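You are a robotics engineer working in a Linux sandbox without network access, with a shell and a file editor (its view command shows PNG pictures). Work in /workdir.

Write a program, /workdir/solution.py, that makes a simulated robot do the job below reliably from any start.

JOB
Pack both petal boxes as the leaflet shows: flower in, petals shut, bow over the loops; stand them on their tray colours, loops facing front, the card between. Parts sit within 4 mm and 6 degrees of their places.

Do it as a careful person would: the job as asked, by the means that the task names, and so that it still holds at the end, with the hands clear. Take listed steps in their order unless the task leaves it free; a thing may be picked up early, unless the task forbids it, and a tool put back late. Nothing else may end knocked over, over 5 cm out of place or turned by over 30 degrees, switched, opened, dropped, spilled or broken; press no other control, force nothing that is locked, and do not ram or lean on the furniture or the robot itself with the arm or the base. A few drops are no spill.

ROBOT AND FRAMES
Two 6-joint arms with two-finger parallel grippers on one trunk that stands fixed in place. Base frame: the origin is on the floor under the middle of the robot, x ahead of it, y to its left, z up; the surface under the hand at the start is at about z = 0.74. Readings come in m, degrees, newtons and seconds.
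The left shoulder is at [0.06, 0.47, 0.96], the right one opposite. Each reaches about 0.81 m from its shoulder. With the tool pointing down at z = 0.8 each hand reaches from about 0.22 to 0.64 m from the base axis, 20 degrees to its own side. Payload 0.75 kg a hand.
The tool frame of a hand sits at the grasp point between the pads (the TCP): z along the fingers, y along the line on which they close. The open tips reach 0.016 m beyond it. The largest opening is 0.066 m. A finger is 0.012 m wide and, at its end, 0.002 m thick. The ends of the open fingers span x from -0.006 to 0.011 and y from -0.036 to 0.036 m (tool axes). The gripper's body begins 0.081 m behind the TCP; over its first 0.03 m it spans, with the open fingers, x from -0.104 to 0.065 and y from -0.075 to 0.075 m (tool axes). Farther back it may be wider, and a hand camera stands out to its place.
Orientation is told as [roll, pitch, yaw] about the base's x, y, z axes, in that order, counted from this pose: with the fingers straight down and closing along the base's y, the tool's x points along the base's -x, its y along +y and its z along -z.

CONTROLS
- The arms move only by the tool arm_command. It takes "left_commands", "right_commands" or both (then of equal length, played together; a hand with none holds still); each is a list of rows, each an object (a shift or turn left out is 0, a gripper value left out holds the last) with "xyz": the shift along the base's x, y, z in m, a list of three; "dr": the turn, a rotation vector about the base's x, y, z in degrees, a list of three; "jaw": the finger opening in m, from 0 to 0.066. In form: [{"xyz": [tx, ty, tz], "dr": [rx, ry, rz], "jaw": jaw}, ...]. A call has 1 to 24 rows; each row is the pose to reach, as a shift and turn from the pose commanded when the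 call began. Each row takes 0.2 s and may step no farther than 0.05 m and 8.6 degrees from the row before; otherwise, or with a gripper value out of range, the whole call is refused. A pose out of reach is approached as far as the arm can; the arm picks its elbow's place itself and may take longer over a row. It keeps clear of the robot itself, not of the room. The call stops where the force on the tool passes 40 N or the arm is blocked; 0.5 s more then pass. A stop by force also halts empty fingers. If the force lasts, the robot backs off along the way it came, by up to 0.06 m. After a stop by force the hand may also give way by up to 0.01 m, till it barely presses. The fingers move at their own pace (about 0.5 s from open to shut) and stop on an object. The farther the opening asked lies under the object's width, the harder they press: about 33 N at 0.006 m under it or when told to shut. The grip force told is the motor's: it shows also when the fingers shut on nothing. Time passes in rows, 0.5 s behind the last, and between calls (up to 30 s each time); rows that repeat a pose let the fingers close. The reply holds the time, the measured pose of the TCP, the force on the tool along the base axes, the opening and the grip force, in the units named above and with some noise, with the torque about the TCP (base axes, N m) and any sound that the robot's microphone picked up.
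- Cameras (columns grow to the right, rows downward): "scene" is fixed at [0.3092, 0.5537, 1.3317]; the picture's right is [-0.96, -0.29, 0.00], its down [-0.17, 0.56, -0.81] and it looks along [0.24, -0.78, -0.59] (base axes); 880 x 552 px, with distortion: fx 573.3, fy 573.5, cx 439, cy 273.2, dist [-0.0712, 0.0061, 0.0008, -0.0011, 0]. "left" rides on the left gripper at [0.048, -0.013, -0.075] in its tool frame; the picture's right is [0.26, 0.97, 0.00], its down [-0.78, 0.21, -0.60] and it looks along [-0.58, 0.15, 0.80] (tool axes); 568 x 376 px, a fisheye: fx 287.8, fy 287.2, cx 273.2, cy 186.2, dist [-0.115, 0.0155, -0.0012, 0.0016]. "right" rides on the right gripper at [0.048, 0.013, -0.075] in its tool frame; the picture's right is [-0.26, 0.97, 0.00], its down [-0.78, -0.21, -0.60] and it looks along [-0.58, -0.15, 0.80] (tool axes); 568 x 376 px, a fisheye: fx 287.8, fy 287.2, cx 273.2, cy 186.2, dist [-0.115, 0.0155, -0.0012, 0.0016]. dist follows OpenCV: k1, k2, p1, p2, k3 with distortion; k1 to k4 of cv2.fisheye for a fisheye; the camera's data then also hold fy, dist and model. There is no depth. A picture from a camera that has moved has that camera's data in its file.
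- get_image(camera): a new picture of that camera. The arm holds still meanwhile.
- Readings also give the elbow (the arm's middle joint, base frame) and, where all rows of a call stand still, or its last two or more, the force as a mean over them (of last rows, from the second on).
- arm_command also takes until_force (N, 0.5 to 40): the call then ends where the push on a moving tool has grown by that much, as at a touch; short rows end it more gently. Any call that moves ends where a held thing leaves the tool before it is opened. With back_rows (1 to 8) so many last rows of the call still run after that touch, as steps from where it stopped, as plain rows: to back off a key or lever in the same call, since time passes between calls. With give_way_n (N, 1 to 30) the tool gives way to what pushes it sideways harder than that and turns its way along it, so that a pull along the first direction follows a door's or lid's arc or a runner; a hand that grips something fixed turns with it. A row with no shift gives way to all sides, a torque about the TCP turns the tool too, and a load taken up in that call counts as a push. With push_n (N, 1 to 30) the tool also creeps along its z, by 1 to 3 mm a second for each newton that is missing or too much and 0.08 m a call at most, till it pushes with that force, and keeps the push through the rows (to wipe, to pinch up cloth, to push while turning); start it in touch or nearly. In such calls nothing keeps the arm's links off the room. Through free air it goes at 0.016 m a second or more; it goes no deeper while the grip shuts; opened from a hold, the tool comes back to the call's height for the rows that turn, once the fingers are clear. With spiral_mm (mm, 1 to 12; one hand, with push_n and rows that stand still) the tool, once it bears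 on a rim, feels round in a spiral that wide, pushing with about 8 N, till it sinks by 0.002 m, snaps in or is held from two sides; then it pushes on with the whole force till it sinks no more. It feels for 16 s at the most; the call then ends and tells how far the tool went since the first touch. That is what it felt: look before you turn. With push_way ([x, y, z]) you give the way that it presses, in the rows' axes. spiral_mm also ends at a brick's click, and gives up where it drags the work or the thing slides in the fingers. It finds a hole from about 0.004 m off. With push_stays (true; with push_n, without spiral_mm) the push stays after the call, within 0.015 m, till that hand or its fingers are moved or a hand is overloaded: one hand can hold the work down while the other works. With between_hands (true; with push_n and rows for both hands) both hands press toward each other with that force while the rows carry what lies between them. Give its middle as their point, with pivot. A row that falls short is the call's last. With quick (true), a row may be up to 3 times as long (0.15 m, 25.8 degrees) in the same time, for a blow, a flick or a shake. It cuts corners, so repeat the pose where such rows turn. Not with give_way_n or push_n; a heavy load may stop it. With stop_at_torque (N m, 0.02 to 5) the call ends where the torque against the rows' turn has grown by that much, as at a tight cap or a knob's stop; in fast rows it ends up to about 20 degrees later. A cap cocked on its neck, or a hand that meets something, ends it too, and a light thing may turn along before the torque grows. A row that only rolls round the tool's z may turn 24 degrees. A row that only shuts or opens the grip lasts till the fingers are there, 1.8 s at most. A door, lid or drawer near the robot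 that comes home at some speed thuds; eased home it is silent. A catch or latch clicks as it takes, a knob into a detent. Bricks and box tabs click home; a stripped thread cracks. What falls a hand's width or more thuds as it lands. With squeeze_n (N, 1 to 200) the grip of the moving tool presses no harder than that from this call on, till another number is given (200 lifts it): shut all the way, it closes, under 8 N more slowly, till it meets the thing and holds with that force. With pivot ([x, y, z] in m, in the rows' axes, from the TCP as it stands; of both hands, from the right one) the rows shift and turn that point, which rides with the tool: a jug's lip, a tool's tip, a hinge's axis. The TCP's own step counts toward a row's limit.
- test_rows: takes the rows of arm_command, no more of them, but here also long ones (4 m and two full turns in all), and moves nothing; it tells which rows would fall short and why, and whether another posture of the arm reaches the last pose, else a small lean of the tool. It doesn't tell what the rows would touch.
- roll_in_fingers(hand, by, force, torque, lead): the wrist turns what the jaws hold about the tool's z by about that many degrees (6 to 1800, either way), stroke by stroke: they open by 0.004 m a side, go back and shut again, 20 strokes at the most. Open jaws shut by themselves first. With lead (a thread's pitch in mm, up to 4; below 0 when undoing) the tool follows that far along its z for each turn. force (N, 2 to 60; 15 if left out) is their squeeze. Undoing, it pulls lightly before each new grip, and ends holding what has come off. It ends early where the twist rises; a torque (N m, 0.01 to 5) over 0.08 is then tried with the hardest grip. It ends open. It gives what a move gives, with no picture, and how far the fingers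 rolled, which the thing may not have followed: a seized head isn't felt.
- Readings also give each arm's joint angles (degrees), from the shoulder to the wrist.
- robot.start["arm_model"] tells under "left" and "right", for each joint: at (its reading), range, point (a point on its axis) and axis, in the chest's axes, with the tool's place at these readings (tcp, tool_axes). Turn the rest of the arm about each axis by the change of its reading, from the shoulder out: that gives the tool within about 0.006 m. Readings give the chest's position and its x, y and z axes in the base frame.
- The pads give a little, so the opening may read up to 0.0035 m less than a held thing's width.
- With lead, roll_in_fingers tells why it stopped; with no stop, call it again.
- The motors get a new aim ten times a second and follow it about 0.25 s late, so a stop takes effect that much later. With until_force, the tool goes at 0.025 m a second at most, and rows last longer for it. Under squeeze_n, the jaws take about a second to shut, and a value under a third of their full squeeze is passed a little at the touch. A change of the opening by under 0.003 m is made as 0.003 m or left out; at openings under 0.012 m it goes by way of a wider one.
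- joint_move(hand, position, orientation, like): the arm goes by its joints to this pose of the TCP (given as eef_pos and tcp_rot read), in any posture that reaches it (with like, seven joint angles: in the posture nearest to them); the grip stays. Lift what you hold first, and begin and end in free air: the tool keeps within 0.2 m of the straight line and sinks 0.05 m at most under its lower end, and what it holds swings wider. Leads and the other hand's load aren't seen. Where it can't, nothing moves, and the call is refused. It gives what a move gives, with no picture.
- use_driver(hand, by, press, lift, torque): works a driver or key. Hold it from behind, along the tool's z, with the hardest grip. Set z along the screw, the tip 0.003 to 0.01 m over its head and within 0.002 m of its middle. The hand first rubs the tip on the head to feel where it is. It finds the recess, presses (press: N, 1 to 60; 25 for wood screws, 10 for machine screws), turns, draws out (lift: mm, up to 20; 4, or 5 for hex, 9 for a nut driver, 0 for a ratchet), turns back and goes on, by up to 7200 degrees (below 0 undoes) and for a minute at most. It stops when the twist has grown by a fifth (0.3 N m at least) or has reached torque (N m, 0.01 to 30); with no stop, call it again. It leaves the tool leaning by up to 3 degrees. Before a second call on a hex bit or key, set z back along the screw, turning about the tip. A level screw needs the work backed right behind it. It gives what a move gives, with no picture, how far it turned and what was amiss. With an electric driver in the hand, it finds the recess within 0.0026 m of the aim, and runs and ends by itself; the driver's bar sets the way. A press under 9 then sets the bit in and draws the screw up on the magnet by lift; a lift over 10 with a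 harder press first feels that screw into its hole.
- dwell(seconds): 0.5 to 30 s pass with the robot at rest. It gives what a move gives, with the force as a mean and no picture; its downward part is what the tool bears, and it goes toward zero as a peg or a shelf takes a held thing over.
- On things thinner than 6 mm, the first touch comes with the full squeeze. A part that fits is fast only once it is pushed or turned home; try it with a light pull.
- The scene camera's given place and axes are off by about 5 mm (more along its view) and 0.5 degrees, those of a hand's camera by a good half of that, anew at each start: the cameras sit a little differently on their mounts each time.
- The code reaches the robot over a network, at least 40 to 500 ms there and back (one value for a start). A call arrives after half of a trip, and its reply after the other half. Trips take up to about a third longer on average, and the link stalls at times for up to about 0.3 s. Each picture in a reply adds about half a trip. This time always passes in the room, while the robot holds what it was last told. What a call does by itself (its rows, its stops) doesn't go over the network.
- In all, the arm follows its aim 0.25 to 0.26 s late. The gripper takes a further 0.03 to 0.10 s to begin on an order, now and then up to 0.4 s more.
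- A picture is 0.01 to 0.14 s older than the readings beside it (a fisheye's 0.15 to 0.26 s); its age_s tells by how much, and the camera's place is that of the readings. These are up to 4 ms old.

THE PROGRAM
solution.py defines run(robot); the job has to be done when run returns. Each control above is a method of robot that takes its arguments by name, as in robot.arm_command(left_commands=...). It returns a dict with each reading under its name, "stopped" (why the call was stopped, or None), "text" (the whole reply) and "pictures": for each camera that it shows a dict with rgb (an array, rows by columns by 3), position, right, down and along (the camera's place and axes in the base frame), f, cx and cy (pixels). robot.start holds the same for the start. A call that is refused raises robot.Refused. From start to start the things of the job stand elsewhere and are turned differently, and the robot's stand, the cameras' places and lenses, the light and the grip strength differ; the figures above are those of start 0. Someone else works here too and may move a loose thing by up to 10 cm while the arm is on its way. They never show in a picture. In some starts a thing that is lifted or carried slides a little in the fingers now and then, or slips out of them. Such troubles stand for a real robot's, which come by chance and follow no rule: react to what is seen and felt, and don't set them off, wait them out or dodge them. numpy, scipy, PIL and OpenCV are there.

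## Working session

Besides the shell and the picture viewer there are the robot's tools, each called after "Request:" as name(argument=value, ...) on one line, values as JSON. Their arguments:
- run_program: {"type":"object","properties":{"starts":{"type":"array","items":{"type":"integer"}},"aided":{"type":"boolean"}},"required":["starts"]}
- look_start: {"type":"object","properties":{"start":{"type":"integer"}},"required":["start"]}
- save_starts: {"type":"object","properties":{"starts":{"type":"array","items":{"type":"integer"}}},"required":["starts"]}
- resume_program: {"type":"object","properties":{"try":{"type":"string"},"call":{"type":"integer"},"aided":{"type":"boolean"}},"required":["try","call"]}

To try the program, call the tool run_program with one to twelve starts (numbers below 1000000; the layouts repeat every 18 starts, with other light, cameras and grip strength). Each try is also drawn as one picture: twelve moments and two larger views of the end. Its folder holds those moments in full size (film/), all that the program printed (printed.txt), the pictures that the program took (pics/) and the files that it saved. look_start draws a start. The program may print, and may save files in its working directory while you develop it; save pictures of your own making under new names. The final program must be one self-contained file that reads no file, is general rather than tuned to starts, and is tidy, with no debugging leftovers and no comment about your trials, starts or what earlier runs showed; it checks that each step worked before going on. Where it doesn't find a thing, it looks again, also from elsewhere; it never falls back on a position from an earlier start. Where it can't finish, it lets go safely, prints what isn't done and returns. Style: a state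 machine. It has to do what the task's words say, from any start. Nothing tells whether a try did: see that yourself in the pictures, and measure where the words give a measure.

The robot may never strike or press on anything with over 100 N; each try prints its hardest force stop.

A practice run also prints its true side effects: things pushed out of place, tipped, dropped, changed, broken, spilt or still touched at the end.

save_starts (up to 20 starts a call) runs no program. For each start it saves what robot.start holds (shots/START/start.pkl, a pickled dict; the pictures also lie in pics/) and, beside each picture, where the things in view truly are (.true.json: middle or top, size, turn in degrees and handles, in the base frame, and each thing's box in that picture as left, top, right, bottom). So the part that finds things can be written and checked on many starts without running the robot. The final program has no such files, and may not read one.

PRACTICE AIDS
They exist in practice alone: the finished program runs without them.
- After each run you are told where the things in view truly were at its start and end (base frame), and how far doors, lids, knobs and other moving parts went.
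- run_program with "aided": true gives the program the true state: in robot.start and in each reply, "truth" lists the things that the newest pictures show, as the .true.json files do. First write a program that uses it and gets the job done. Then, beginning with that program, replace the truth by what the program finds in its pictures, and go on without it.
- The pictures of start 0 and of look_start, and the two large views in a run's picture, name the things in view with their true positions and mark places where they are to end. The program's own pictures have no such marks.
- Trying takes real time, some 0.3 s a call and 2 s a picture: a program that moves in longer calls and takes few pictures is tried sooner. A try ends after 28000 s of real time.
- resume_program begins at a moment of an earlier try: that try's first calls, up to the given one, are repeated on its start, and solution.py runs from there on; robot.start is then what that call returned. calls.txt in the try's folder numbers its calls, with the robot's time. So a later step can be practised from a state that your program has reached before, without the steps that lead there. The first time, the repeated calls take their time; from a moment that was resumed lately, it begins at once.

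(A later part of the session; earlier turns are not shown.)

```bash
cd /workdir && sed -n 1,400p src/d_job.py
```

```text
# ---------------------------------------------------------------- the job

FLOWER_OF = {"green": "rose", "pink": "peony"}
BENCH = np.array([0.33, 0.0, TABLE])        # here both hands can point straight down into the tray

# From where a hand looks over its half of the table, as (ahead, aside, heading, tilt).
LOOKOUTS = (0.26, 0.12, 15, 0), (0.38, 0.15, 60, 15), (0.5, 0.28, -15, 0), (0.52, 0.36, 105, 0)

# The fingers' heights over a box's floor (to look, to pinch it, to take its loops), and that of its bow.
ABOVE, PINCH, LOOPS = 0.105, 0.022, 0.075
BOW_SEAT = 0.058

# An open box on its pocket.
RESTING = 0.016                             # the height of its floor as it rests on the rim
ROCKING = [0.001, 0.001, 0.0005, 1, 0.5, 0.5, 4, 4, 4, 4]       # how much it may have shifted there since it was seen
SINKING = (0.006, 12), (0.009, 20), (0.012, 36), (0.015, 55), (RESTING, 70)     # floor heights, with the petals' angles

# A shut box in its pocket.
WEDGED = 4.0                                # its twist when the pocket's walls hold it shut
OVERTWIST = 6.0                             # how much farther the soft wrist is sent to get it there
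PLAY = 9.7                                  # what both its side petals then gape together
NEARLY_SHUT, SHUT = 7.0, 5.6                # the most that one of them may gape during the work, and at its end
TURNING_DRIFT = np.array([-0.0013, 0, 0])   # how far it strays as the wrist turns it to face front


def from_rectangle(points, where, half):
    """The level distances of points from a rectangle in a frame."""
    return np.linalg.norm(np.maximum(np.abs((points - where[0]) @ where[1])[:, :2] - half, 0), axis=1)


def side_profile(angle):
    """Distances from the box's middle, and heights, along a side petal."""
    origin, axes = petal_frame(0, angle)
    return (origin + SIDE_EDGE @ axes.T).T[::2]


def petal_tips(box):
    return [side_profile(angle)[0, -1] for angle in box[[7, 9]]]


def pocket_under(box):
    """The middle of the floor of the pocket against whose walls a box's petals lean."""
    out = (POCKET_RIM - POCKET_FLOOR) * np.sin(np.radians(box[6:]))
    return np.r_[box[:2], TABLE + POCKET_FLOOR] + Rz(box[3]) @ np.r_[out[:2] - out[2:], 0] / 2


def hangs(box):
    """Whether a box leans as it does with one edge on its pocket's rim."""
    return np.hypot(*box[4:6]) > 5


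def nearest(goals, to):
    return min(goals, key=lambda goal: np.abs(goal[1][1] - to[1]).sum())[1]


class Packer(Hands):
    """The steps of the job; each checks its own outcome and raises Trouble where it is amiss."""

    def __init__(self, robot):
        super().__init__(robot)
        self.robot = robot
        self.tray_fetched = False
        self.bows = {}              # the bow that sits on each box
        self.wedged = False         # whether the pockets keep the boxes shut
        self.unseated = set()       # the packed boxes that may not sit in their pockets
        self.surveys = 0

    # ------------------------------------------------------------ looking

    def missing(self, names=THINGS):
        return [name for name in names if self.eyes.sightings[name] < 2]

    def take_in(self, view):
        for name in THINGS:
            if name in self.eyes.loose:
                self.eyes.sight(view, name)
        if self.eyes.sightings["card"] and "card" in self.eyes.loose:
            card = self.world["card"]
            self.holder = np.r_[card[:2], TABLE], Rz(card[3])

    def wake(self):
        start = self.robot.start["pictures"]
        for hand in SIDE:
            self.eyes.view(hand, start[hand])
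        self.take_in(self.eyes.view("scene", start["scene"]))
        for hand in SIDE:
            self.arms.jump(hand, postures(hand, *raised(self.rest_pose(hand), 0.025))[0])

    def survey(self):
        """Look over the table, each time from other places; after the first time only until nothing is missing."""
        if self.surveys and self.missing(["card"]):      # what showed in only one picture may be something else
            self.eyes.lose("card")
        self.take_in(self.eyes.view("scene"))
        lower, aside = 0.03 * (self.surveys % 3), 20 * (self.surveys % 2)
        for hand, side in SIDE.items():
            for x, y, yaw, tilt in LOOKOUTS:
                if self.missing() or not self.surveys:
                    axes = pointing((yaw - aside) * side, tilt)
                    self.travel(hand, at_tip([x, -y * side, TABLE + 0.26 - lower], axes))
                    self.take_in(self.eyes.view(hand))
        self.surveys += 1
        if self.missing(THINGS if self.tray_fetched else ("green box", "pink box", "tray", "card")):
            raise Trouble("not found: " + ", ".join(self.missing()))

    # ------------------------------------------------------------ making room

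    def bench(self):
        """The tray's frame while it is worked on."""
        return BENCH, Rz(90 * np.sign(wrap(self.world["tray"][3])))

    def lane(self, start, end):
        """Frames along which the tray slides clear of the card's holder."""
        holder = placed(HOLDER, *self.holder)[1]
        lanes = []
        for corner in ((start[0] + end[0]) / 2, np.r_[start[0][0], end[0][1:]], np.r_[end[0][0], start[0][1:]]):
            middle = corner, turn(turn_of(end[1] @ start[1].T) / 2) @ start[1]
            frames = [start] + between(start, middle, 0.012, 2) + between(middle, end, 0.012, 2)
            lanes.append((min(0.015, *(from_rectangle(holder, where, TRAY_HALF).min() for where in frames)), frames))
        return max(lanes, key=lambda lane: lane[0])[1]

    def room_left(self, points):
        """How far points stay from the places that the tray and the open boxes on it need."""
        lane = [] if self.tray_fetched else self.lane(frame(self.world["tray"]), self.bench())[::2]
        return np.min([from_rectangle(points, self.bench(), half) for half in ((0.19, 0.04), (0.14, 0.075))]
                      + [from_rectangle(points, where, TRAY_HALF) for where in lane], 0)

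    def pocket(self, colour, z=0.0):
        p, R = frame(self.world["tray"])
        return p + R @ [POCKET_AT[colour], 0, z]

    def side_of(self, colour):
        """1 where this colour's pocket lies to the left on the bench, -1 to the right."""
        return np.sign(self.bench()[1][1, 0] * POCKET_AT[colour])

    def bow_of(self, colour):
        spare = [name for name in BOWS if name not in self.bows.values()]
        return self.bows.get(colour) or max(spare, key=lambda name: self.world[name][1] * self.side_of(colour))

    def free_spots(self, name, toward, in_lane=False):
        """Goals on the table for a thing, the cheaper the nearer to a point."""
        kind, now = kind_of(name), self.world[name]
        others = cKDTree(self.obstacles(name)[:, :2])
        own = self.points(name, lying(name)[0])[::7]
        middles = np.array([[x, y, TABLE]
                            for x in np.arange(0.25, 0.56, 0.025) for y in np.arange(-0.425, 0.43, 0.025)])
        away = np.linalg.norm(middles[:, :2] - toward, axis=1)
        goals = []
        for yaw in range(0, 180, 45 if kind == "box" else 180):
            outlines = (middles[:, None] + own @ Rz(yaw).T) * [1, 1, 0]
            apart = others.query(outlines[..., :2])[0].min(1)
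            free = ((apart > 0.018) & (np.abs(outlines[..., 1]).max(1) < 0.465)
                    & (outlines[..., 0].min(1) > STAND_FRONT + 0.008))
            if in_lane:
                free &= away < np.linalg.norm(now[:2] - toward) - 0.05
            else:
                free &= self.room_left(outlines.reshape(-1, 3)).reshape(len(middles), -1).min(1) > 0.024
            costs = 12 * away + 60 * np.maximum(0, 0.045 - apart)
            turns = (yaw, yaw + 180) if kind == "box" else now[3] + np.arange(0, 360, 45)
            goals += [(cost, (middle, Rz(a))) for cost, middle in zip(costs[free], middles[free]) for a in turns]
        return goals

    def set_aside(self, name, goals, *hosts):
        transfer = self.reach_for(name, goals, *hosts)
        self.close_on(name, transfer)
        self.carry(transfer.goal)
        self.go(transfer.hand, raised(self.pose_for(transfer.goal), 0.001), step=0.01)
        self.let_go([0.005, 0.005, 0.0003, 4, 0.2, 0.2, 4])
        self.lay_flat(name)
        if not self.look(transfer.hand, name):
            self.eyes.fallen.add(name)
            self.eyes.lose(name)
            raise Trouble(f"the {name} is not where it was put")

    def lay_flat(self, name):
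        """Believe a thing to lie on the table, about where it is thought to be."""
        values, spread = lying(name)
        values[[0, 1, 3]], spread[:2] = self.world[name][[0, 1, 3]], 0.006
        self.world.put(name, values, spread * np.r_[1, 1, 1, 0.5, 1, 1, [2] * (len(values) - 6)])
        self.eyes.loose.add(name)
        self.eyes.fallen.discard(name)

    def ways_to_clear(self, blocking, bays):
        """Moves that make way, as (thing, goals, the most it may cost), the most useful first."""
        boxes = [name for name in blocking if kind_of(name) == "box"]
        small = [name for name in bays if kind_of(name) != "box" and self.eyes.sightings[name]]
        for name in boxes:
            yield name, self.free_spots(name, bays[name]), 6
        for box in boxes:
            for name in small:
                if np.linalg.norm(self.world[name][:2] - bays[box]) < 0.11:
                    yield name, [goal for goal in self.free_spots(name, bays[box] * 1.3)
                                 if np.linalg.norm(goal[1][0][:2] - bays[box]) > 0.135], 12
            yield box, self.free_spots(box, bays[box], in_lane=True), 12
        for name in blocking:
            yield name, self.free_spots(name, bays[name]), np.inf

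    def bay(self, colour):
        """About where things wait for the arm that packs this box."""
        return np.array([0.3, 0.3 * self.side_of(colour)])

    def bays(self):
        return {name: self.bay(colour) for colour, flower in FLOWER_OF.items()
                for name in (colour + " box", flower, self.bow_of(colour)) if name in self.eyes.loose}

    def blocking(self):
        """The things that lie on the table in the tray's way."""
        tray = frame(self.world["tray"])
        return [name for name in THINGS if name in self.bays() and self.eyes.sightings[name]
                and from_rectangle(self.world[name][None, :3], tray, TRAY_HALF)[0] > 0
                and self.room_left(self.points(name)).min() < 0.012]

    def on_bench(self):
        p, R = frame(self.world["tray"])
        return np.linalg.norm(p - BENCH) < 0.02 and abs(turn_of(R @ self.bench()[1].T)[2]) < 8

    def clear(self):
        """Move the things that lie in the tray's way."""
        if all(colour + " box" in self.eyes.loose for colour in POCKET_AT):
            self.tray_fetched = self.on_bench()
        for _ in range(14):
            for name, goals, limit in self.ways_to_clear(self.blocking(), self.bays()):
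                transfer = self.plan(name, goals)
                if transfer and transfer.cost < limit:
                    self.set_aside(name, goals)
                    break
            else:
                break
        if self.blocking():
            raise Trouble("cannot clear away: " + ", ".join(self.blocking()))
        if self.missing():
            raise Trouble("not found: " + ", ".join(self.missing()))

    def fetch_tray(self):
        """Open the fingers into the corners of a pocket and slide the tray to the bench."""
        if self.tray_fetched:
            return
        self.take_in(self.eyes.view("scene"))
        transfer = self.reach_for("tray", [(0, self.bench())])
        if self.blocking():
            raise Trouble("in the tray's way: " + ", ".join(self.blocking()))
        hand, start = transfer.hand, frame(self.world["tray"])
        self.close_on("tray", transfer)
        self.go(hand, *[self.pose_for(where) for where in self.lane(start, transfer.goal)], free=False)
        self.let_go([0.005, 0.005, 0.0003, 3, 0.2, 0.2])
        self.lay_flat("tray")
        if not self.look(hand, "tray"):
            self.eyes.lose("tray")
            raise Trouble("the tray is not where it was slid")
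        if not self.on_bench():
            raise Trouble("the tray did not come along")
        self.tray_fetched = True

    # ------------------------------------------------------------ the flowers

    def within_reach(self, name, goals, colour):
        """Hand a thing over by way of the table where no arm takes it to its goal with ease."""
        transfer = self.plan(name, goals, colour + " box")
        if name in self.eyes.loose and (transfer is None or transfer.cost > 7):
            self.set_aside(name, self.free_spots(name, self.bay(colour)), colour + " box")

    def set_out(self, colour):
        """Rest the open box on its pocket, with the loops along the tray."""
        name = colour + " box"

        def goals():
            return [(0, (self.pocket(colour, RESTING), Rz(self.world["tray"][3] + a))) for a in (0, 180)]
        self.within_reach(name, goals(), colour)
        for again in range(4):
            transfer = self.reach_for(name, goals())
            hand = transfer.hand
            self.close_on(name, transfer)
            self.carry(transfer.goal)
            if again:       # taking the box off the tray may have pushed that
                self.world.loosen("tray", [0.003, 0.003, 0, 1.5])
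            before = self.pocket(colour)
            self.look(hand, "tray")
            if np.linalg.norm(self.pocket(colour) - before) > 0.02:
                raise Trouble("the tray has been moved")
            place = self.pose_for(nearest(goals(), transfer.goal))
            self.hover(hand, raised(place, 0.03))
            self.go(hand, raised(place, 0.002), step=0.008)
            self.let_go([0.003, 0.003, 0.0007, 3, 2, 2, 9])
            if name not in self.look(hand, name, "tray"):
                self.eyes.lose(name)
                raise Trouble(f"the {name} is not on its pocket")
            box = self.world[name]
            if (np.linalg.norm((box[:3] - self.pocket(colour))[:2]) < 0.0045 and not hangs(box)
                    and abs(wrap(box[3] - self.world["tray"][3], 180)) < 4):
                return self.eyes.loose.discard("tray")
        raise Trouble(f"the {name} does not sit square on its pocket")

    def flower(self, colour):
        """Stand the flower in the middle of the box."""
        name, box = FLOWER_OF[colour], colour + " box"

        def goals():
            return [(0, (self.world[box][:3] + UP * 0.001, Rz(self.world[name][3] + a))) for a in range(0, 360, 30)]
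        self.within_reach(name, goals(), colour)
        for _ in range(4):
            transfer = self.reach_for(name, goals(), box)
            hand = transfer.hand
            self.close_on(name, transfer)
            self.carry(transfer.goal)
            self.world.loosen(box, ROCKING)
            self.check_held(box)
            place = self.pose_for((self.world[box][:3] + UP * 0.001, transfer.goal[1]))
            self.hover(hand, raised(place, 0.01))
            self.go(hand, place, step=0.005)
            self.let_go([0.003, 0.003, 0.001, 0.1, 0.1, 0.1])
            self.world.loosen(box, ROCKING)
            if len(self.look(hand, box, name)) < 2:
                raise Trouble(f"the {name} does not show in its box")
            if np.linalg.norm(self.world[name][:2] - self.world[box][:2]) < 0.002:
                return self.packed.add(name)
        raise Trouble(f"the {name} does not stand in the middle of its box")

    # ------------------------------------------------------------ the petals

    def hand_of(self, colour):
        return "left" if self.side_of(colour) > 0 else "right"

    def faces_front(self, colour):
        return abs(wrap(self.world[colour + " box"][3] - self.world["tray"][3], 180)) > 45

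    def twist_of(self, colour):
        """How far a box is from square with its pocket."""
        return wrap(self.world[colour + " box"][3] - self.world["tray"][3], 90)

    def tool_over(self, colour, twist=None):
        """Tool axes that close on a box's side petals and leave room for the other hand."""
        yaw = self.world[colour + " box"][3] + (0 if twist is None else twist - self.twist_of(colour))
        wish = 0 if self.faces_front(colour) else 90 * self.side_of(colour)
        return pointing(wish + wrap(yaw - wish, 180), 0)

    def see_packed_box(self, view, colour):
        """The bow hides much of its box, but tells where it stands."""
        name, bow = colour + " box", self.bows[colour]
        spread = [0.004, 0.004, 0.006, 12, 3, 3] if colour in self.unseated else [0.003, 0.003, 0.0005, 2, 3, 3]
        self.expect(bow, self.seat_of_bow(colour), spread)
        if not self.eyes.sight(view, bow):
            return False
        floor = self.world[bow][:3] - UP * BOW_SEAT
        yaw = self.world[name][3] + wrap(self.world[bow][3] - self.world[name][3], 180)
        if floor[2] > TABLE + POCKET_FLOOR + 0.005:
            self.unseated.add(colour)
        else:
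            floor[2] = TABLE + POCKET_FLOOR
        self.expect(name, (floor, Rz(yaw)), [0.001, 0.001, 0.0003, 1.5, 0.2, 0.2, 4])
        if floor[2] == TABLE + POCKET_FLOOR and self.eyes.choose(
                view, name, [[*floor, yaw, 0, 0, 0, a, 0, b] for a, b in ((5, 5), (14, 14), (25, 4), (4, 25))],
                [0.0015, 0.0015, 0.0003, 1.5, 0.2, 0.2, 0.5, 6, 0.5, 6], (12, 8, 5, 3, 3)):
            self.unseated.discard(colour)
        self.wedged &= self.world[name][[7, 9]].sum() < 22 and colour not in self.unseated
        return True

    def see_open_box(self, view, colour, place):
        """An open box may stand at any depth in its pocket, or hang with one edge on the rim."""
        name = colour + " box"
        yaw = self.world[name][3]
        guesses = [[*place[:2], TABLE + z, yaw, 0, 0, *[angle] * 4] for z, angle in SINKING]
        guesses += [[*place[:2], TABLE + 0.012, yaw, *(Rz(yaw + 90 * k) @ [0, 8, 0])[:2], *np.roll([20, 15, 58, 15], k)]
                    for k in range(4)]
        spread = [0.002, 0.002, 0.0015, 2, 1.5, 1.5, 9, 9, 9, 9]
        return self.eyes.choose(view, name, guesses, spread, (20, 12, 8, 5, 3, 3))

    def see_box(self, hand, colour):
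        name, view = colour + " box", self.eyes.view(hand)
        self.world.loosen(name, [0.001, 0.001, 0.0003, 1.5, 0, 0, 4, 4, 4, 4])
        if colour in self.bows:
            seen = self.see_packed_box(view, colour)
        else:
            seen = (self.eyes.follow(view, name, 0.8) or self.see_open_box(view, colour, self.world[name])
                    or self.eyes.sight(view, name))
        if not seen:
            raise Trouble(f"the {name} does not show on the tray")

    def over_box(self, colour, alone=True):
        """Bring its hand over a box and look at it from there."""
        name, hand = colour + " box", self.hand_of(colour)
        for _ in range(4):
            place = self.world[name][:3]
            self.travel(hand, at_tip(place + UP * ABOVE, self.tool_over(colour)), alone=alone)
            self.see_box(hand, colour)
            if np.linalg.norm(self.world[name][:3] - place) < 0.008:
                return
        raise Trouble(f"the {name} does not stay in place")

    def press_flower(self, colour, start, end):
        """Press a flower lightly from one place to another, with shut fingers; then rise and look."""
        hand, R = self.hand_of(colour), self.tool_over(colour) @ Ry(3)
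        top = UP * (FLOWERS[FLOWER_OF[colour]][0][..., 2].max() + 0.001)
        self.arms.jaw(hand, 0)
        self.go(hand, at_tip(start + top + UP * 0.02, R), step=0.012)
        self.go(hand, at_tip(start + top + UP * 0.007, R), step=0.003)
        self.go(hand, at_tip(start + top - UP * 0.001, R), *[at_tip(end + top, R)] * 2, step=0.002, free=False)
        self.go(hand, raised(self.arms[hand].pose, 0.008), step=0.002, free=False)
        above = at_tip(end + UP * ABOVE, R)
        self.go(hand, above, (*above, OPEN), step=0.012)
```

```bash
cd /workdir && sed -n 400,770p src/d_job.py; cat src/e_run.py
```

```text
        self.go(hand, above, (*above, OPEN), step=0.012)
        return self.eyes.view(hand)

    def push_off_rim(self, colour, k):
        """Take the side petal beside which a box's floor lies on the rim, and push the box over its pocket."""
        name, hand = colour + " box", self.hand_of(colour)
        _, pick = min(petal_grips(self.world[name], k), key=lambda grip: grip[0] + strain(hand, grip[1]))
        way = (self.pocket(colour) - self.world[name][:3]) * [1, 1, 0]
        self.travel(hand, drawn_back(pick, 0.07))
        self.close_on(name, Transfer(0, hand, pick, None))
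        self.go(hand, *[(pick[0] + way, pick[1])] * 2, step=0.002, free=False)
        self.let_go([0.002, 0.002, 0.002, 2, 3, 3, 9])
        self.over_box(colour)

    def sink(self, colour):
        """Press the box, by its flower, down into the middle of its pocket, whose rim raises the petals."""
        name = colour + " box"
        self.over_box(colour)
        for level in (0.011, 0.0098, 0.0086, 0.0074):
            box = self.world[name]
            aside = (box[:3] - self.pocket(colour)) @ Rz(box[3])[:, 1]
            if hangs(box) and abs(aside) > 0.003:
                self.push_off_rim(colour, 1 if aside > 0 else 3)
                box = self.world[name]
            flat = box[6:].mean() > 60
            start = np.r_[self.world[FLOWER_OF[colour] if flat else name][:2], box[2]]
            middle = self.pocket(colour) if flat or hangs(box) else pocket_under(box)
            end = np.r_[start[:2] + np.clip((middle - start)[:2], -0.0035, 0.0035), TABLE + level]
            if not self.see_open_box(self.press_flower(colour, start, end), colour, end):
                raise Trouble(f"the {name} does not show in its pocket")
            if sum(petal_tips(self.world[name])) < OPEN + 0.004 and not hangs(self.world[name]):
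                return
        raise Trouble(f"the {name} does not sink into its pocket")

    def both(self, function):
        """For each hand, what a function gives for the colour of its box."""
        return {self.hand_of(colour): function(colour) for colour in POCKET_AT}

    def way_round(self, colour):
        """Waypoints that slide the fingers down the outside of a box's side petals.

        Where these gape widely, the hand leans, and the lower finger first pushes the wider petal in.
        """
        box, R, (radii, heights) = self.world[colour + " box"], self.tool_over(colour), side_profile(9)
        tips, narrowest = petal_tips(box), OPEN if self.wedged else 0.055
        wider = Rz(box[3])[:, 1] * (1 if tips[0] > tips[1] else -1)
        middle, sweep = box[:3] + wider * abs(tips[0] - tips[1]) / 2, max(0, (sum(tips) - OPEN) / 2 + 0.007)
        leant = turn(np.cross(UP, wider) * 11 * (sweep > 0)) @ R
        beside = [at_tip(middle + wider * sweep + UP * z, leant) for z in (0.09, 0.078, 0.066, 0.066, 0.055, 0.055)]
        inward = [at_tip(middle - wider * sweep + UP * z, axes) for z, axes in [(0.055, leant)] * 2 + [(0.047, R)]]
        return beside + inward + [
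            (*at_tip(pocket_under(box) + UP * z, R), np.clip(2 * np.interp(z, heights, radii) + 0.003, narrowest, OPEN))
            for z in np.arange(0.044, PINCH, -0.004)]

    def straddle(self):
        """Bring each hand's fingers round its box."""
        for colour in sorted(POCKET_AT, key=lambda colour: abs(self.arms[self.hand_of(colour)].pose[0][1])):
            self.over_box(colour, alone=False)
            if colour in self.unseated:
                raise Trouble(f"the {colour} box does not sit in its pocket")
        self.together(self.both(self.way_round), free=False, squeeze_n=5, until_force=15)
        for colour in POCKET_AT:
            box = self.world[colour + " box"]
            self.expect(colour + " box", (pocket_under(box), Rz(box[3])), [0.001] * 3 + [1] * 4, [0] * 4)
        self.centre(0.0008)

    def centre(self, within):
        """Centre the hands on their boxes, and leave their joints without strain."""
        def centred(colour):
            axes = self.tool_over(colour, WEDGED * self.side_of(colour) if self.wedged else None)
            return at_tip(self.world[colour + " box"][:3] + UP * PINCH, axes)
        goals = self.both(centred)
        self.together({hand: [goal, goal] for hand, goal in goals.items()})
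        self.arms.settle(goals, within)
        self.arms.relax()

    def pinch(self):
        """Press the side petals shut, so gently that the flowers do not shift."""
        least, most = GRIPS["shut box"].widths
        self.arms.jaws(SIDE, 0, squeeze_n=3)
        for hand in SIDE:
            if not least < self.arms[hand].width < most:
                self.wedged = False
                raise Trouble(f"the {hand} hand's grip on its box is {self.arms[hand].width * 1000:.0f} mm wide")

    def wedge(self):
        """Twist the pinched boxes, against each other so that the tray stays, until the pockets' walls shut the loop
        petals and keep all four shut; then ease the fingers off."""
        def twist(colour):
            return OVERTWIST + (0 if self.wedged else WEDGED - self.twist_of(colour) * self.side_of(colour))
        twists = self.both(twist)
        self.arms.jaws(SIDE, 0, squeeze_n=20)
        self.arms.roll({hand: [angle / 2, angle, angle] for hand, angle in twists.items()})
        self.arms.jaws(SIDE, 0, 2, squeeze_n=1.5)
        self.arms.jaws(SIDE, OPEN, 2)
        self.arms.roll({hand: [-OVERTWIST] * 2 for hand in SIDE})
        self.wedged = True
        for colour in POCKET_AT:
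            box = self.world[colour + " box"]
            yaw = box[3] + WEDGED * self.side_of(colour) - self.twist_of(colour)
            self.expect(colour + " box", (box[:3], Rz(yaw)), [0.001] * 3 + [1] * 4)

    def side_petals(self, colour):
        """The side petals' angles of a box that stands between its hand's fingers, or None where they don't show."""
        name, view = colour + " box", self.eyes.view(self.hand_of(colour))
        box = gauge(view, self.world.camera(view), colour, self.world[name])
        if box is None:
            return None
        where = np.r_[box[:2], TABLE + POCKET_FLOOR], Rz(box[3])
        self.expect(name, where, [0.001, 0.001, 0.0003, 1, 0.2, 0.2, 1], box[6:])
        return box[[7, 9]] if box[7] + box[9] > PLAY - 1 else None      # less than the play: a finger touches one

    def gape(self):
        """The side petals' angles of both boxes, which also tell where the tray has crept."""
        angles = {colour: self.side_petals(colour) for colour in POCKET_AT}
        green, pink = (pocket_under(self.world[colour + " box"]) for colour in POCKET_AT)
        where = np.r_[(green + pink)[:2] / 2, TABLE], Rz(heading(pink - green))
        self.expect("tray", where, [0.002, 0.002, 0.0003, 1, 0.2, 0.2])
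        return angles

    def off_centre(self, colour):
        box, pose = self.world[colour + " box"], self.arms[self.hand_of(colour)].pose
        return (abs((tip_of(pose) - box[:3]) @ Rz(box[3])[:, 1]) > 0.0015
                or np.linalg.norm(turn_of(pose[1] @ self.tool_over(colour).T)) > 3)

    def toward_wider(self, colour, angles):
        """A shift that takes a box toward the side petal which gapes more."""
        lopsided = 0 if angles is None else angles[0] - angles[1]
        return Rz(self.world[colour + " box"][3])[:, 1] * np.clip(0.0002 * lopsided, -0.0006, 0.0006)

    def even_out(self, limit):
        """Wedge the straddled boxes anew until no side petal gapes over the limit."""
        unseen = 0
        for cycle in range(12):
            angles = self.gape()
            if any(pair is None for pair in angles.values()):
                unseen += 1
            elif np.max(list(angles.values())) <= limit + 0.03 * cycle:
                return self.rise()
            if unseen > 2:
                raise Trouble("the gaps between the petals do not show")
            if not cycle or any(map(self.off_centre, POCKET_AT)):
                self.centre(0.0004)
            self.arms.shift(self.both(lambda colour: self.toward_wider(colour, angles[colour])))
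            self.pinch()
            self.wedge()
        raise Trouble("the petals do not stay shut")

    def rise(self):
        """Draw the open fingers up from round the boxes."""
        heights = np.linspace(0, ABOVE - PINCH, 7)
        self.together({hand: [raised(self.arms[hand].pose, z) for z in heights] for hand in SIDE}, squeeze_n=200)

    def shut(self, limit=NEARLY_SHUT):
        """Press the side petals shut, then the loop petals."""
        self.straddle()
        if not self.wedged:
            self.pinch()
            self.wedge()
        self.even_out(limit)

    def tighten(self):
        self.shut(SHUT)

    # ------------------------------------------------------------ bows, places and card

    def seat_of_bow(self, colour, yaw=0):
        box = self.world[colour + " box"]
        return box[:3] + UP * BOW_SEAT, Rz(box[3] + yaw)

    def lower_to(self, place, deeper, step):
        """Lower a hand to a pose; gives by how much it stays off it."""
        hand = self.holding.hand
        self.go(hand, *[raised(place, -deeper)] * 2, step=step, free=False)
        return self.arms[hand].pose[0] - place[0]

    def poise(self, goal, height):
        """Bring the held thing exactly over a frame; gives the tool pose that has it in that frame."""
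        hand, place = self.holding.hand, self.pose_for(goal)
        self.go(hand, raised(place, height + 0.007))
        self.hover(hand, raised(place, height))
        return place

    def slide_on(self, goal):
        """Lower the held bow into a frame; gives whether it went there, else it is raised again."""
        hand, place = self.holding.hand, self.poise(goal, 0.033)
        width = self.arms[hand].width
        if self.lower_to(place, 0.002, 0.004)[2] < 0.005 and abs(self.arms[hand].width - width) < 0.002:
            return True
        self.go(hand, raised(place, 0.04), step=0.01, free=False)
        return False

    def bow(self, colour):
        """Slide a bow down over both loops."""
        name, box = self.bow_of(colour), colour + " box"

        def goals():
            return [(0, self.seat_of_bow(colour, a)) for a in (0, 180)]
        self.within_reach(name, goals(), colour)
        transfer = self.reach_for(name, goals(), box)
        hand = transfer.hand
        self.close_on(name, transfer)
        self.carry(transfer.goal)
        p, R = self.arms[hand].pose
        for back in (0.03, 0.045, 0.015):
            self.go(hand, (p - back * R[:, 0] * [1, 1, 0], R))
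            if self.check_held(box) and self.slide_on(nearest(goals(), transfer.goal)):
                break
        else:
            raise Trouble(f"the bow does not slide over the {box}'s loops")
        self.let_go([0.002, 0.002, 0.002, 3, 3, 3])
        if (name not in self.look(hand, box, name)
                or np.linalg.norm(self.world[name][:3] - self.seat_of_bow(colour)[0]) > 0.005):
            raise Trouble(f"the bow does not sit on the {box}")
        self.packed.add(name)
        self.bows[colour] = name

    def reseat(self, colour):
        """Take a packed box by its loops, square it and lower it into its pocket."""
        name, hand = colour + " box", self.hand_of(colour)

        def pick():
            box = self.world[name]
            return at_tip(box[:3] + UP * LOOPS, pointing(wrap(box[3] + 90, 180), 0))
        self.travel(hand, raised(pick(), 0.04))
        self.look(hand, "tray")
        self.see_box(hand, colour)
        floor, square = self.pocket(colour, POCKET_FLOOR), Rz(self.world[name][3] - self.twist_of(colour))
        self.close_on(name, Transfer(0, hand, pick(), None), GRIPS["loops"])
        self.go(hand, raised(self.arms[hand].pose, floor[2] + 0.02 - self.world[name][2]), step=0.005)
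        for aside in (0, 0.002, -0.002, 0.004, -0.004):
            above = self.pose_for((floor + square @ [aside, 0, 0.016], square))
            self.go(hand, raised(above, 0.004), step=0.005)
            self.hover(hand, above)
            self.feel_down(hand, above, 0.0155)
            if self.held_frame()[0][2] < floor[2] + 0.004:
                break
            self.go(hand, raised(above, 0.004), step=0.005, free=False)
        self.let_go([0.002, 0.002, 0.002, 2, 1, 1, 6])

    def seat(self):
        """See that boxes which have slipped from the fingers sit in their pockets again."""
        for colour in sorted(self.unseated):
            self.over_box(colour)
            if colour in self.unseated:
                self.reseat(colour)

    def turn_box(self, colour):
        """Lift the pinched box out of its pocket and stand it there with the loops facing front."""
        name, hand = colour + " box", self.hand_of(colour)
        self.arms.jaw(hand, 0, squeeze_n=GRIPS["shut box"].squeeze)
        self.hold(hand, name, GRIPS["shut box"])
        self.unseated.add(colour)
        floor, yaw = self.held_frame()[0], self.world[name][3] - self.twist_of(colour)
        turned = Rz(yaw - 90 * self.side_of(colour))
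        way_out = (0, Rz(yaw)), (0.021, Rz(yaw)), (0.021, Rz(yaw)), (0.021, turned)
        self.go(hand, *[self.pose_for((floor + UP * z, axes)) for z, axes in way_out], step=0.007)
        self.check_held()
        place = self.poise((floor - TURNING_DRIFT, turned), 0.019)
        miss = self.lower_to(place, 0.001, 0.003)
        if np.linalg.norm(miss) > 0.0045:       # an edge rests on the rim, which pushes the hand toward the pocket
            way = miss * [1, 1, 0] / np.linalg.norm(miss[:2])
            self.lower_to((place[0] + 0.009 * way, place[1]), -0.002, 0.002)
            floor, place = floor + 0.005 * way, (place[0] + 0.005 * way, place[1])
            miss = self.lower_to(place, 0.001, 0.002)
        self.feel_held()
        self.holding = None
        self.expect(name, (floor, turned), [0.002, 0.002, 0.0003, 1.5, 0.2, 0.2, 1], [0, 5, 0, 5])
        if np.linalg.norm(miss) > 0.0045:
            raise Trouble(f"the {name} does not go into its pocket")
        self.unseated.discard(colour)

    def stand(self):
        """Turn one box after the other, while the other hand keeps its box shut and the tray in place."""
        self.straddle()
        if self.wedged:
            self.gape()
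            self.centre(0.0004)
        self.pinch()
        self.wedged = False
        for colour in POCKET_AT:
            if not self.faces_front(colour):
                self.turn_box(colour)
        self.arms.relax()
        self.wedge()
        self.even_out(NEARLY_SHUT)

    def card(self):
        """Stand the card in the tray's slot, turned until its ends touch both walls, which then keep it upright."""
        def goal(turned=0):
            tray, yaw = self.world["tray"], self.world["card"][3]
            return tray[:3] + UP * POCKET_FLOOR, Rz(yaw + wrap(tray[3] - yaw, 180) + turned)
        transfer = self.reach_for("card", [(0, goal())])
        hand = transfer.hand
        self.close_on("card", transfer)
        self.carry(transfer.goal)
        p, R = raised(self.pose_for(transfer.goal), 0.035)
        for back in (0, -0.012, 0.006, -0.006, 0.012, 0):
            self.go(hand, (p - R[:, 1] * HAND_CAMERA[hand][0][1] - back * R[:, 0] * [1, 1, 0], R))
            self.touch_down(TABLE + TRAY_TOP)
            if not self.check_held("tray"):
                continue
            above = raised(self.pose_for(goal()), 0.016)
            self.go(hand, raised(above, 0.007))
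            self.hover(hand, above)
            self.feel_down(hand, above, 0.017)
            if self.held_frame()[0][2] < TABLE + POCKET_FLOOR + 0.004:
                break
            self.go(hand, raised(above, 0.007), step=0.01, free=False)
        else:
            raise Trouble("the card does not go into its slot")
        self.go(hand, *[self.pose_for((self.held_frame()[0], goal(4)[1]))] * 2, free=False)
        self.arms.jaw(hand, 0, 2, squeeze_n=1.5)
        self.let_go([0.002, 0.002, 0.002, 2, 3, 3])

    def card_lean(self):
        """Look along the card from above; gives by how much it leans."""
        hand, (middle, axes) = self.hand_of("pink"), frame(self.world["tray"])
        p, R = at_tip(middle + UP * 0.096, pointing(-90 * SIDE[hand] + wrap(heading(axes[:, 0]) - 90, 180), 0))
        self.travel(hand, (p - R[:, 1] * HAND_CAMERA[hand][0][1], R))
        mouth, depth = middle + UP * POCKET_RIM, POCKET_RIM - POCKET_FLOOR
        guesses = [[*values_of(mouth - leant[:, 2] * depth, leant), TRAY_TOP - POCKET_FLOOR]
                   for leant in (axes @ turn([lean, 0, 0]) for lean in (-8, -4, 0, 4, 8))]
        spread = [0.002, 0.002, 0.0005, 1.5, 3, 3, 0.0005]
        if not self.eyes.choose(self.eyes.view(hand), "card", guesses, spread, (12, 8, 5, 3, 3)):
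            raise Trouble("the card does not stand in its slot")
        return abs(np.degrees(np.arcsin(frame(self.world["card"])[1][:, 2] @ axes[:, 1])))

    def upright(self):
        """Set the card anew while it leans; gives whether it had to be touched."""
        for touches in range(3):
            if self.card_lean() < 4.8:
                return touches > 0
            self.card()
        raise Trouble("the card does not stay upright")

    # ------------------------------------------------------------ after a trouble

    def put_back(self):
        """Set a thing that is still held down where it was taken; one that has slipped out is to be sought."""
        (hand, name, grip, _), held = self.holding, self.still_held()
        if held and name != "tray" and np.linalg.norm(self.held_frame()[0] - self.taken_from[0]) > 0.005:
            self.carry(self.taken_from)
            self.hover(hand, raised(self.pose_for(self.taken_from), 0.016))
            self.go(hand, self.pose_for(self.taken_from), step=0.005, free=False)
        self.let_go([0.005, 0.005, 0.001, 4, 2, 2, 6])
        if grip in PACKED_GRIPS:
            where = self.taken_from[0] + UP * 0.006, Rz(self.world[name][3])
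            self.expect(name, where, [0.004, 0.004, 0.006, 12, 1, 1, 6], [0, 15, 0, 15])
        elif not held:
            self.eyes.lose(name)
        elif self.taken_from[0][2] < TABLE + 0.003:
            self.lay_flat(name)

    def let_all_go(self):
        """Empty both hands and take them out of the way."""
        if self.holding:
            self.put_back()
        for hand in SIDE:
            if self.arms[hand].width > GRIPS["shut box"].widths[0]:
                self.arms.jaw(hand, OPEN, 2)
            pose = self.arms[hand].pose
            if tip_of(pose)[2] < TABLE + 0.11:
                self.go(hand, drawn_back(pose, TABLE + 0.11 - tip_of(pose)[2]), step=0.012, free=False)
            self.arms.jaw(hand, OPEN, squeeze_n=200)
        for hand in SIDE:
            self.park(hand)


# ---------------------------------------------------------------- the state machine

class State(Enum):
    WAKE = "cameras calibrated"
    SURVEY = "parts found"
    CLEAR = "room made for the tray"
    FETCH_TRAY = "tray within reach of both hands"
    SET_OUT = "{} box set out"
    FLOWER = "flower in the {} box"
    SINK = "{} box's petals raised"
    SHUT = "petals shut"
    BOW = "bow over the {} box's loops"
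    SEAT = "packed boxes in their pockets"
    STAND = "boxes on their colours, loops facing front"
    CARD = "card between the boxes"
    UPRIGHT = "card upright"
    TIGHTEN = "petals shut at the end"
    CHECK = "last check"
    RECOVER = "hands emptied after a trouble"
    FINISH = "hands clear"
    END = ""


Task = namedtuple("Task", "state colour", defaults=[None])
PLAN = [Task(State.WAKE), Task(State.SURVEY), Task(State.CLEAR), Task(State.FETCH_TRAY),
        *[Task(state, colour) for colour in POCKET_AT for state in (State.SET_OUT, State.FLOWER, State.SINK)],
        Task(State.SHUT), *[Task(State.BOW, colour) for colour in POCKET_AT], Task(State.SEAT), Task(State.STAND),
        Task(State.CARD), Task(State.UPRIGHT), Task(State.TIGHTEN), Task(State.CHECK)]
TRIES = 5       # how often one task may fail before the job is given up


class Job:
    """Goes from task to task of the plan; a trouble leads by way of RECOVER back to the first that is not done."""

    def __init__(self, robot):
        self.packer = packer = Packer(robot)
        self.amiss = (Trouble, robot.Refused, np.linalg.LinAlgError)
        self.task, self.done, self.failures = PLAN[0], set(), Counter()
        self.actions = {
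            State.WAKE: packer.wake, State.SURVEY: packer.survey, State.CLEAR: packer.clear,
            State.FETCH_TRAY: packer.fetch_tray, State.SET_OUT: packer.set_out, State.FLOWER: packer.flower,
            State.SINK: packer.sink, State.SHUT: packer.shut, State.BOW: packer.bow, State.SEAT: packer.seat,
            State.STAND: packer.stand, State.CARD: packer.card, State.UPRIGHT: packer.upright,
            State.TIGHTEN: packer.tighten, State.CHECK: self.check, State.RECOVER: self.recover,
            State.FINISH: packer.let_all_go}

    def check(self):
        """Touching the card eases the petals, so they are then tightened and checked once more."""
        if self.packer.upright():
            self.done.discard(Task(State.TIGHTEN))
            raise Trouble("the card had leant over")

    def recover(self):
        """Things may have moved, and a bow only goes over loops that are still together."""
        if self.left_to_do()[0].state is State.BOW:
            self.done.discard(Task(State.SHUT))
        self.done -= {Task(State.SURVEY), Task(State.CLEAR), Task(State.FETCH_TRAY), Task(State.SEAT)}
        self.packer.let_all_go()

    def left_to_do(self):
        return [task for task in PLAN if task not in self.done]

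    def following(self, task, worked):
        """The task that comes after one which has worked or failed."""
        may_retry = not worked and self.failures[task] < TRIES
        if task.state is State.FINISH:
            return task if may_retry else Task(State.END)
        if may_retry:
            return Task(State.RECOVER)
        return self.left_to_do()[0] if worked and self.left_to_do() else Task(State.FINISH)

    def step(self):
        task = self.task
        try:
            self.actions[task.state](*filter(None, [task.colour]))
        except self.amiss as trouble:
            print(f"{task.state.name}: {trouble}")
            self.failures[task] += 1
            self.task = self.following(task, worked=False)
        else:
            self.done.add(task)
            self.task = self.following(task, worked=True)


def run(robot):
    job = Job(robot)
    while job.task.state is not State.END:
        job.step()
    undone = [task.state.value.format(task.colour) for task in job.left_to_do()]
    if undone:
        print("Not done: " + "; ".join(undone))
    else:
        print("Both boxes are packed and on the tray, the card between them.")
```

```bash
cd /workdir && cat dev/x.py dev/all.py dev/rb.py dev/t2.py dev/sum.sh; cat tmp/ed.py
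```

```text
# ---- development harness
import pickle,traceback,time,sys
np.set_printoptions(precision=2,suppress=True,linewidth=200)
LOG=[]; TRUTH={}; MISS=[]
TN={'green box':'green favour box','pink box':'pink favour box','tray':'wooden favour tray','rose':'yellow wax rose','peony':'purple wax peony','card':'greeting card'}
def _truth(r):
    bows=[t for t in r.get('truth',[]) or [] if t['name']=='ribbon bow']
    for t in r.get('truth',[]) or []:
        if t['name']!='ribbon bow': TRUTH[t['name']]=t
    if len(bows)==2: TRUTH['bow0'],TRUTH['bow1']=bows
    elif bows:
        t=bows[0]; ks=[k for k in TRUTH if k.startswith('bow')]; d=[np.linalg.norm(np.array(TRUTH[k]['centre'])-t['centre']) for k in ks]
        TRUTH[ks[int(np.argmin(d))] if len(ks)==2 or (d and min(d)<0.01) else 'bow%d'%len(ks)]=t
class Spy:
    def __init__(s,robot):
        s.r=robot; s.start=robot.start; s.Refused=robot.Refused; s.last=robot.start; s.n=0; _truth(robot.start); s.p=None
        LOG.append(('start',{k:v for k,v in robot.start.items() if k!='text'}))
    def __getattr__(s,name):
        f=getattr(s.r,name)
        def call(**kw):
            r=f(**kw); s.n+=1; _truth(r)
            if name=='get_image':
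                pic=dict(r['pictures'][kw['camera']]); pic['rgb']=cv2.imencode('.jpg',pic['rgb'],[1,97,cv2.IMWRITE_JPEG_SAMPLING_FACTOR,cv2.IMWRITE_JPEG_SAMPLING_FACTOR_444])[1]
                w=s.p.world; LOG.append(('pic',kw['camera'],'c%d %s'%(s.n,sys._getframe(2).f_code.co_name),pic,{k:v for k,v in s.last.items() if k not in('pictures','text','truth')},dict(TRUTH),(dict(w.at),w.x.copy(),w.P.copy(),dict(s.p.eyes.sightings),set(s.p.eyes.loose),s.p.holding and tuple(s.p.holding[:2])+(tuple(s.p.holding[2]),s.p.holding[3]))))
            elif 'left_eef_pos' in r:
                s.last=r; LOG.append(('move',{k:v for k,v in r.items() if k not in('pictures','text')},name,kw,s.n))
                extra={k:v for k,v in r.items() if k not in s.start and 'allow a turn' not in k and 'mean force' not in k and k not in('truth','stopped')}
                if extra or r['stopped']: note('  call',s.n,'stopped',r['stopped'],extra)
            return r
        return call
def note(*a): print(*a,file=open('notes.txt','a'))
def tru(n,near=None):
    ts=[t for k,t in TRUTH.items() if k==TN.get(n) or n.endswith('bow') and k.startswith('bow')]
    return None if not ts else ts[0] if near is None else min(ts,key=lambda t:np.linalg.norm(near[:2]-t['centre'][:2]))
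def petals(col):
    x=TRUTH[col+' favour box']; out=[None]*4
    for n in ('left','right','front loop','back loop'):
        t=TRUTH.get(f'{col} box {n} petal')
        if t: out[int(round((heading(np.subtract(t['pivot'],x['centre']))-x['yaw'])/90))%4]=t['now']
    return out
def tinfo(n,v):
    t=tru(n,v)
    if t is None: return ''
    return 'true %s yaw %.1f tilt %.1f %s'%(np.round(np.multiply(t['centre'],1e3)).astype(int),t['yaw'],t.get('tilt',0),petals(n.split()[0]) if 'box' in n else '')
def watch(p):
    spy=p.robot; spy.p=p; acc=p.eyes.accept; fit=p.world.fit
    def fit2(view,name,start,reaches):
        f=fit(view,name,start,reaches); v=f.x[p.world.at[name]]
        if sys._getframe(2).f_code.co_name!='take_in' and sys._getframe(3).f_code.co_name!='take_in':
            note(f'  c{spy.n} {view.camera[0]} {name}: fit {f.fitting*100:.0f} sight {f.in_sight*100:.0f} sur {f.surprise:.0f}',np.round(np.r_[v[:3]*1e3,v[3:]],1),tinfo(name,v))
        return f
    p.world.fit=fit2
    play=p.arms.play
    def play2(plans,free=True,**o):
        r=play(plans,free,**o)
        for h,pl in plans.items(): MISS.append((spy.n,h,free,len(pl),tip_of(p.arms[h].pose)-tip_of(forward(h,pl[-1][0])),p.arms[h].q+p.arms[h].offset-pl[-1][0]))
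        return r
    p.arms.play=play2
JOB=[None]
def dump(p,tag):
    d={k:v for k,v in p.__dict__.items() if k not in('robot','arms','eyes','world','last_view','holding')}
    j=JOB[0]; enc=lambda t:(t.state.name,t.colour)
    pickle.dump((d,p.world.at,p.world.x,p.world.P,p.eyes.sightings,p.eyes.loose,p.eyes.wood,{h:(a.command,a.learnt) for h,a in p.arms.arm.items()},dict(TRUTH),p.robot.n,(enc(j.task),[enc(t) for t in j.done]),p.eyes.fallen),open('s%d.pkl'%p.robot.n,'wb'))
    note('== call',p.robot.n,'t %.0f'%p.robot.last['time_s'],'real %.0f'%(time.time()-T0),tag)
def undump(p,fn):
    D=pickle.load(open(fn,'rb'))
    d,p.world.at,p.world.x,p.world.P,p.eyes.sightings,p.eyes.loose,p.eyes.wood,A,T,p.robot.n=D[:10]; p.__dict__.update(d); p.holding=None
    TRUTH.update(T); p.eyes.uncalibrated=set(); p.eyes.fallen=D[11] if len(D)>11 else set()
    for h in A: p.arms[h].command,p.arms[h].learnt=A[h]; p.arms[h].offset=p.world.offset(h)
    if len(D)>10: dec=lambda t:Task(State[t[0]],t[1]); JOB[0].task=dec(D[10][0]); JOB[0].done=set(map(dec,D[10][1]))
T0=time.time(); _print=print
def print(*a,**k):
    _print(*a,**k)
    if 'file' not in k: note('!!',*a)
def verdict():
    try:
        t=TRUTH['wooden favour tray']; R=Rz(t['yaw']); rel=lambda x,o:np.round((np.subtract(x['centre'],o)@R)[:2]*1e3).astype(int).tolist()
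        out=['tray %s %d'%(t['centre'][:2],t['yaw'])]
        for c,f in FLOWER_OF.items():
            b=TRUTH[c+' favour box']; fl=TRUTH[TN[f]]; bw=tru('bow',np.array(b['centre']))
            out.append('%s %s z%d yaw %d tilt %d %s fl %s z%d t%d bow %s z%d y%d t%d'%(c[0],rel(b,t['centre']+R@[POCKET_AT[c],0,0]),b['centre'][2]*1e3-740,wrap(b['yaw']-t['yaw']-90,180),b['tilt'],petals(c),rel(fl,b['centre']),round((fl['centre'][2]-b['centre'][2])*1e3),fl['tilt'],rel(bw,b['centre']),round((bw['centre'][2]-b['centre'][2])*1e3),wrap(bw['yaw']-b['yaw'],180),bw['tilt']))
        k=TRUTH['greeting card']; out.append('card %s z%d y%d t%d'%(rel(k,t['centre']),round(k['centre'][2]*1e3-740),wrap(k['yaw']-t['yaw'],180),k['tilt']))
        return ' | '.join(out)
    except Exception as e: return repr(e)
def drive(p,until=None,most=5):
    j=JOB[0]
    while j.task.state is not State.END and j.task!=until and sum(j.failures.values())<most:
        t=j.task; j.step(); dump(p,'%s %s -> %s'%(t.state.name,t.colour or '',j.task.state.name))
    p.eyes.view('scene'); note('END',verdict())
def run(robot):
    JOB[0]=Job(Spy(robot)); p=JOB[0].packer; watch(p)
    try: main(p)
    except Exception: note(traceback.format_exc()); _print(traceback.format_exc()[-400:])
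    finally: pickle.dump(LOG,open('log.pkl','wb')); pickle.dump(MISS,open('miss.pkl','wb'))
def peek(p,tag,cam='scene'):
    if cam: p.eyes.view(cam)
    t=TRUTH['wooden favour tray']
    note(tag,'t %.0f'%p.robot.last['time_s'],'tray',t['centre'][:2],t['yaw'],*[(c[0],TRUTH[c+' favour box']['yaw'],petals(c)) for c in ('green','pink')])
def petals_as(col,yaw):
    x=TRUTH[col+' favour box']; out=[None]*4
    for n in ('left','right','front loop','back loop'):
        t=TRUTH.get(f'{col} box {n} petal')
        if t: out[int(round((heading(np.subtract(t['pivot'],x['centre']))-yaw)/90))%4]=t['now']
    return out
_sp=Packer.side_petals
def _sp2(p,colour):
    r=_sp(p,colour); v=p.world[colour+' box']; h=p.hand_of(colour)
    if TRUTH:
        t=TRUTH['wooden favour tray']; b=TRUTH[colour+' favour box']
        note('  G c%d t%.0f'%(p.robot.n,p.robot.last['time_s']),colour[0],r if r is None else np.round(r,1),'true',petals_as(colour,v[3]),'yaw',b['yaw'],'%.1f'%v[3],'tray',t['centre'][:2],t['yaw'],'hand',np.round(p.arms[h].pose[0]*1e3,1),'card',TRUTH.get('greeting card',{}).get('tilt'),'fl',np.round(np.subtract(TRUTH[TN[FLOWER_OF[colour]]]['centre'],b['centre'])[:2]*1e3))
    else: note('  G c%d'%p.robot.n,colour[0],r if r is None else np.round(r,1))
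    return r
Packer.side_petals=_sp2
def main(p): drive(p)
import json,glob,os
from PIL import Image
def rebuild(p,run,upto,done,packed):
    class A: pass
    for f in sorted(glob.glob(f'/workdir/runs/{run}/pics/*.png')):
        n,cam=os.path.basename(f)[:-4].split('_')
        if int(n)>upto: break
        pic=json.load(open(f[:-4]+'.json')); pic['rgb']=np.array(Image.open(f).convert('RGB'))
        if cam!='scene':
            Rc=squared(np.transpose([pic[k] for k in ('right','down','along')])); R=Rc@HAND_CAMERA[cam][1].T
            a=p.arms[cam]; keep=a.q,a.width
            a.q=postures(cam,np.array(pic['position'])-R@HAND_CAMERA[cam][0],R)[0]; a.width=0.0659; p.eyes.new_posture(cam)
        v=p.eyes.view(cam,pic)
        if int(n)>0 or cam=='scene': p.take_in(v)
        if cam!='scene': a.q,a.width=keep
    for cam in ('scene','left','right'): p.robot.get_image(camera=cam)
    for name in THINGS:
        t=tru(name,p.world[name]) if 'bow' not in name else TRUTH.get('bow%d'%BOWS.index(name))
        if t is None or name=='card': continue
        v,s=lying(name); v[:2]=t['centre'][:2]; v[3]=t['yaw']; s[:2]=0.0012; s[3]=min(s[3],1)
        if 'box' in name and t['centre'][2]>0.742:
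            v[2]=t['centre'][2]; v[6:]=[a or 40 for a in petals(name.split()[0])]; s[2]=0.001; s[4:6]=3; s[6:]=6; p.eyes.loose.discard(name)
        if name in packed: p.eyes.loose.discard(name); p.packed.add(name)
        p.world.put(name,v,s); p.eyes.sightings[name]=3
    p.eyes.loose.discard('tray'); p.tray_fetched=True; p.surveys=1
    for h in SIDE: p.eyes.new_posture(h)
    p.arms.relax()
    j=JOB[0]; j.done=set(PLAN[:done]); j.task=PLAN[done]
    note('rebuilt',{n:np.round(p.world[n],3) for n in THINGS},p.world['left'],p.world['right'])
def learnt_from(p,fn):
    A=pickle.load(open(fn,'rb'))[7]
    for h in A: p.arms[h].learnt=A[h][1]
    note('learnt',A)
def shot(p,tag,hand='left',c='green'):
    p.arms.rest(); p.robot.get_image(camera=hand); b=TRUTH[c+' favour box']
    note(tag,'tip',tip_of(p.arms[hand].pose)*1e3,'read',tip_of(p.arms[hand].read_pose)*1e3,'w',p.arms[hand].width,p.arms[hand].force,b['centre'],b['tilt'],petals(c),TRUTH['wooden favour tray']['centre'],TRUTH[TN[FLOWER_OF[c]]]['centre'])
def main(p):
    rebuild(p,'069_start1006',36,6,['rose']); colour='green'; k=3; self=p
    note(p.world['left'],p.world['left bend'],p.world['left mount'])
    p.over_box(colour)
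    note(p.world['left'],p.world['left bend'],p.world['left mount'])
    name, hand = colour + " box", self.hand_of(colour)
    _, pick = min(petal_grips(self.world[name], k), key=lambda grip: grip[0] + strain(hand, grip[1])+ strain(hand, drawn_back(grip[1],0.07)))
    way = (self.pocket(colour) - self.world[name][:3]) * [1, 1, 0]
    note('pick',tip_of(pick)*1e3,'way',way*1e3)
    self.travel(hand, drawn_back(pick, 0.07)); shot(p,'before')
    self.close_on(name, Transfer(0, hand, pick, None)); shot(p,'closed')
    self.go(hand, *[(pick[0] + way, pick[1])] * 2, step=0.002, free=False); shot(p,'pushed')
    self.arms.jaw(hand,0.02); shot(p,'open')
#!/bin/bash
# dev/sum.sh RUN : troubles and verdict of each start
for d in /workdir/runs/$1_start*; do echo "=== $(basename $d) $(grep '^== call' $d/notes.txt | tail -1 | cut -c3-40)"; grep -E '^(!!|END|  call|Traceback)' $d/notes.txt | cut -c1-${2:-330} | uniq -c | sed 's/^ *//'; done
class Ed:
    def __init__(s,fn): s.fn='/workdir/src/'+fn; s.s=open(s.fn).read()
    def __call__(s,a,b):
        assert s.s.count(a)==1,(s.s.count(a),a)
        s.s=s.s.replace(a,b); open(s.fn,'w').write(s.s)
    def between(s,a,b,new):
        i=s.s.index(a); j=s.s.index(b,i+1) if b else len(s.s)
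        s.s=s.s[:i]+new+s.s[j:]; open(s.fn,'w').write(s.s)
```

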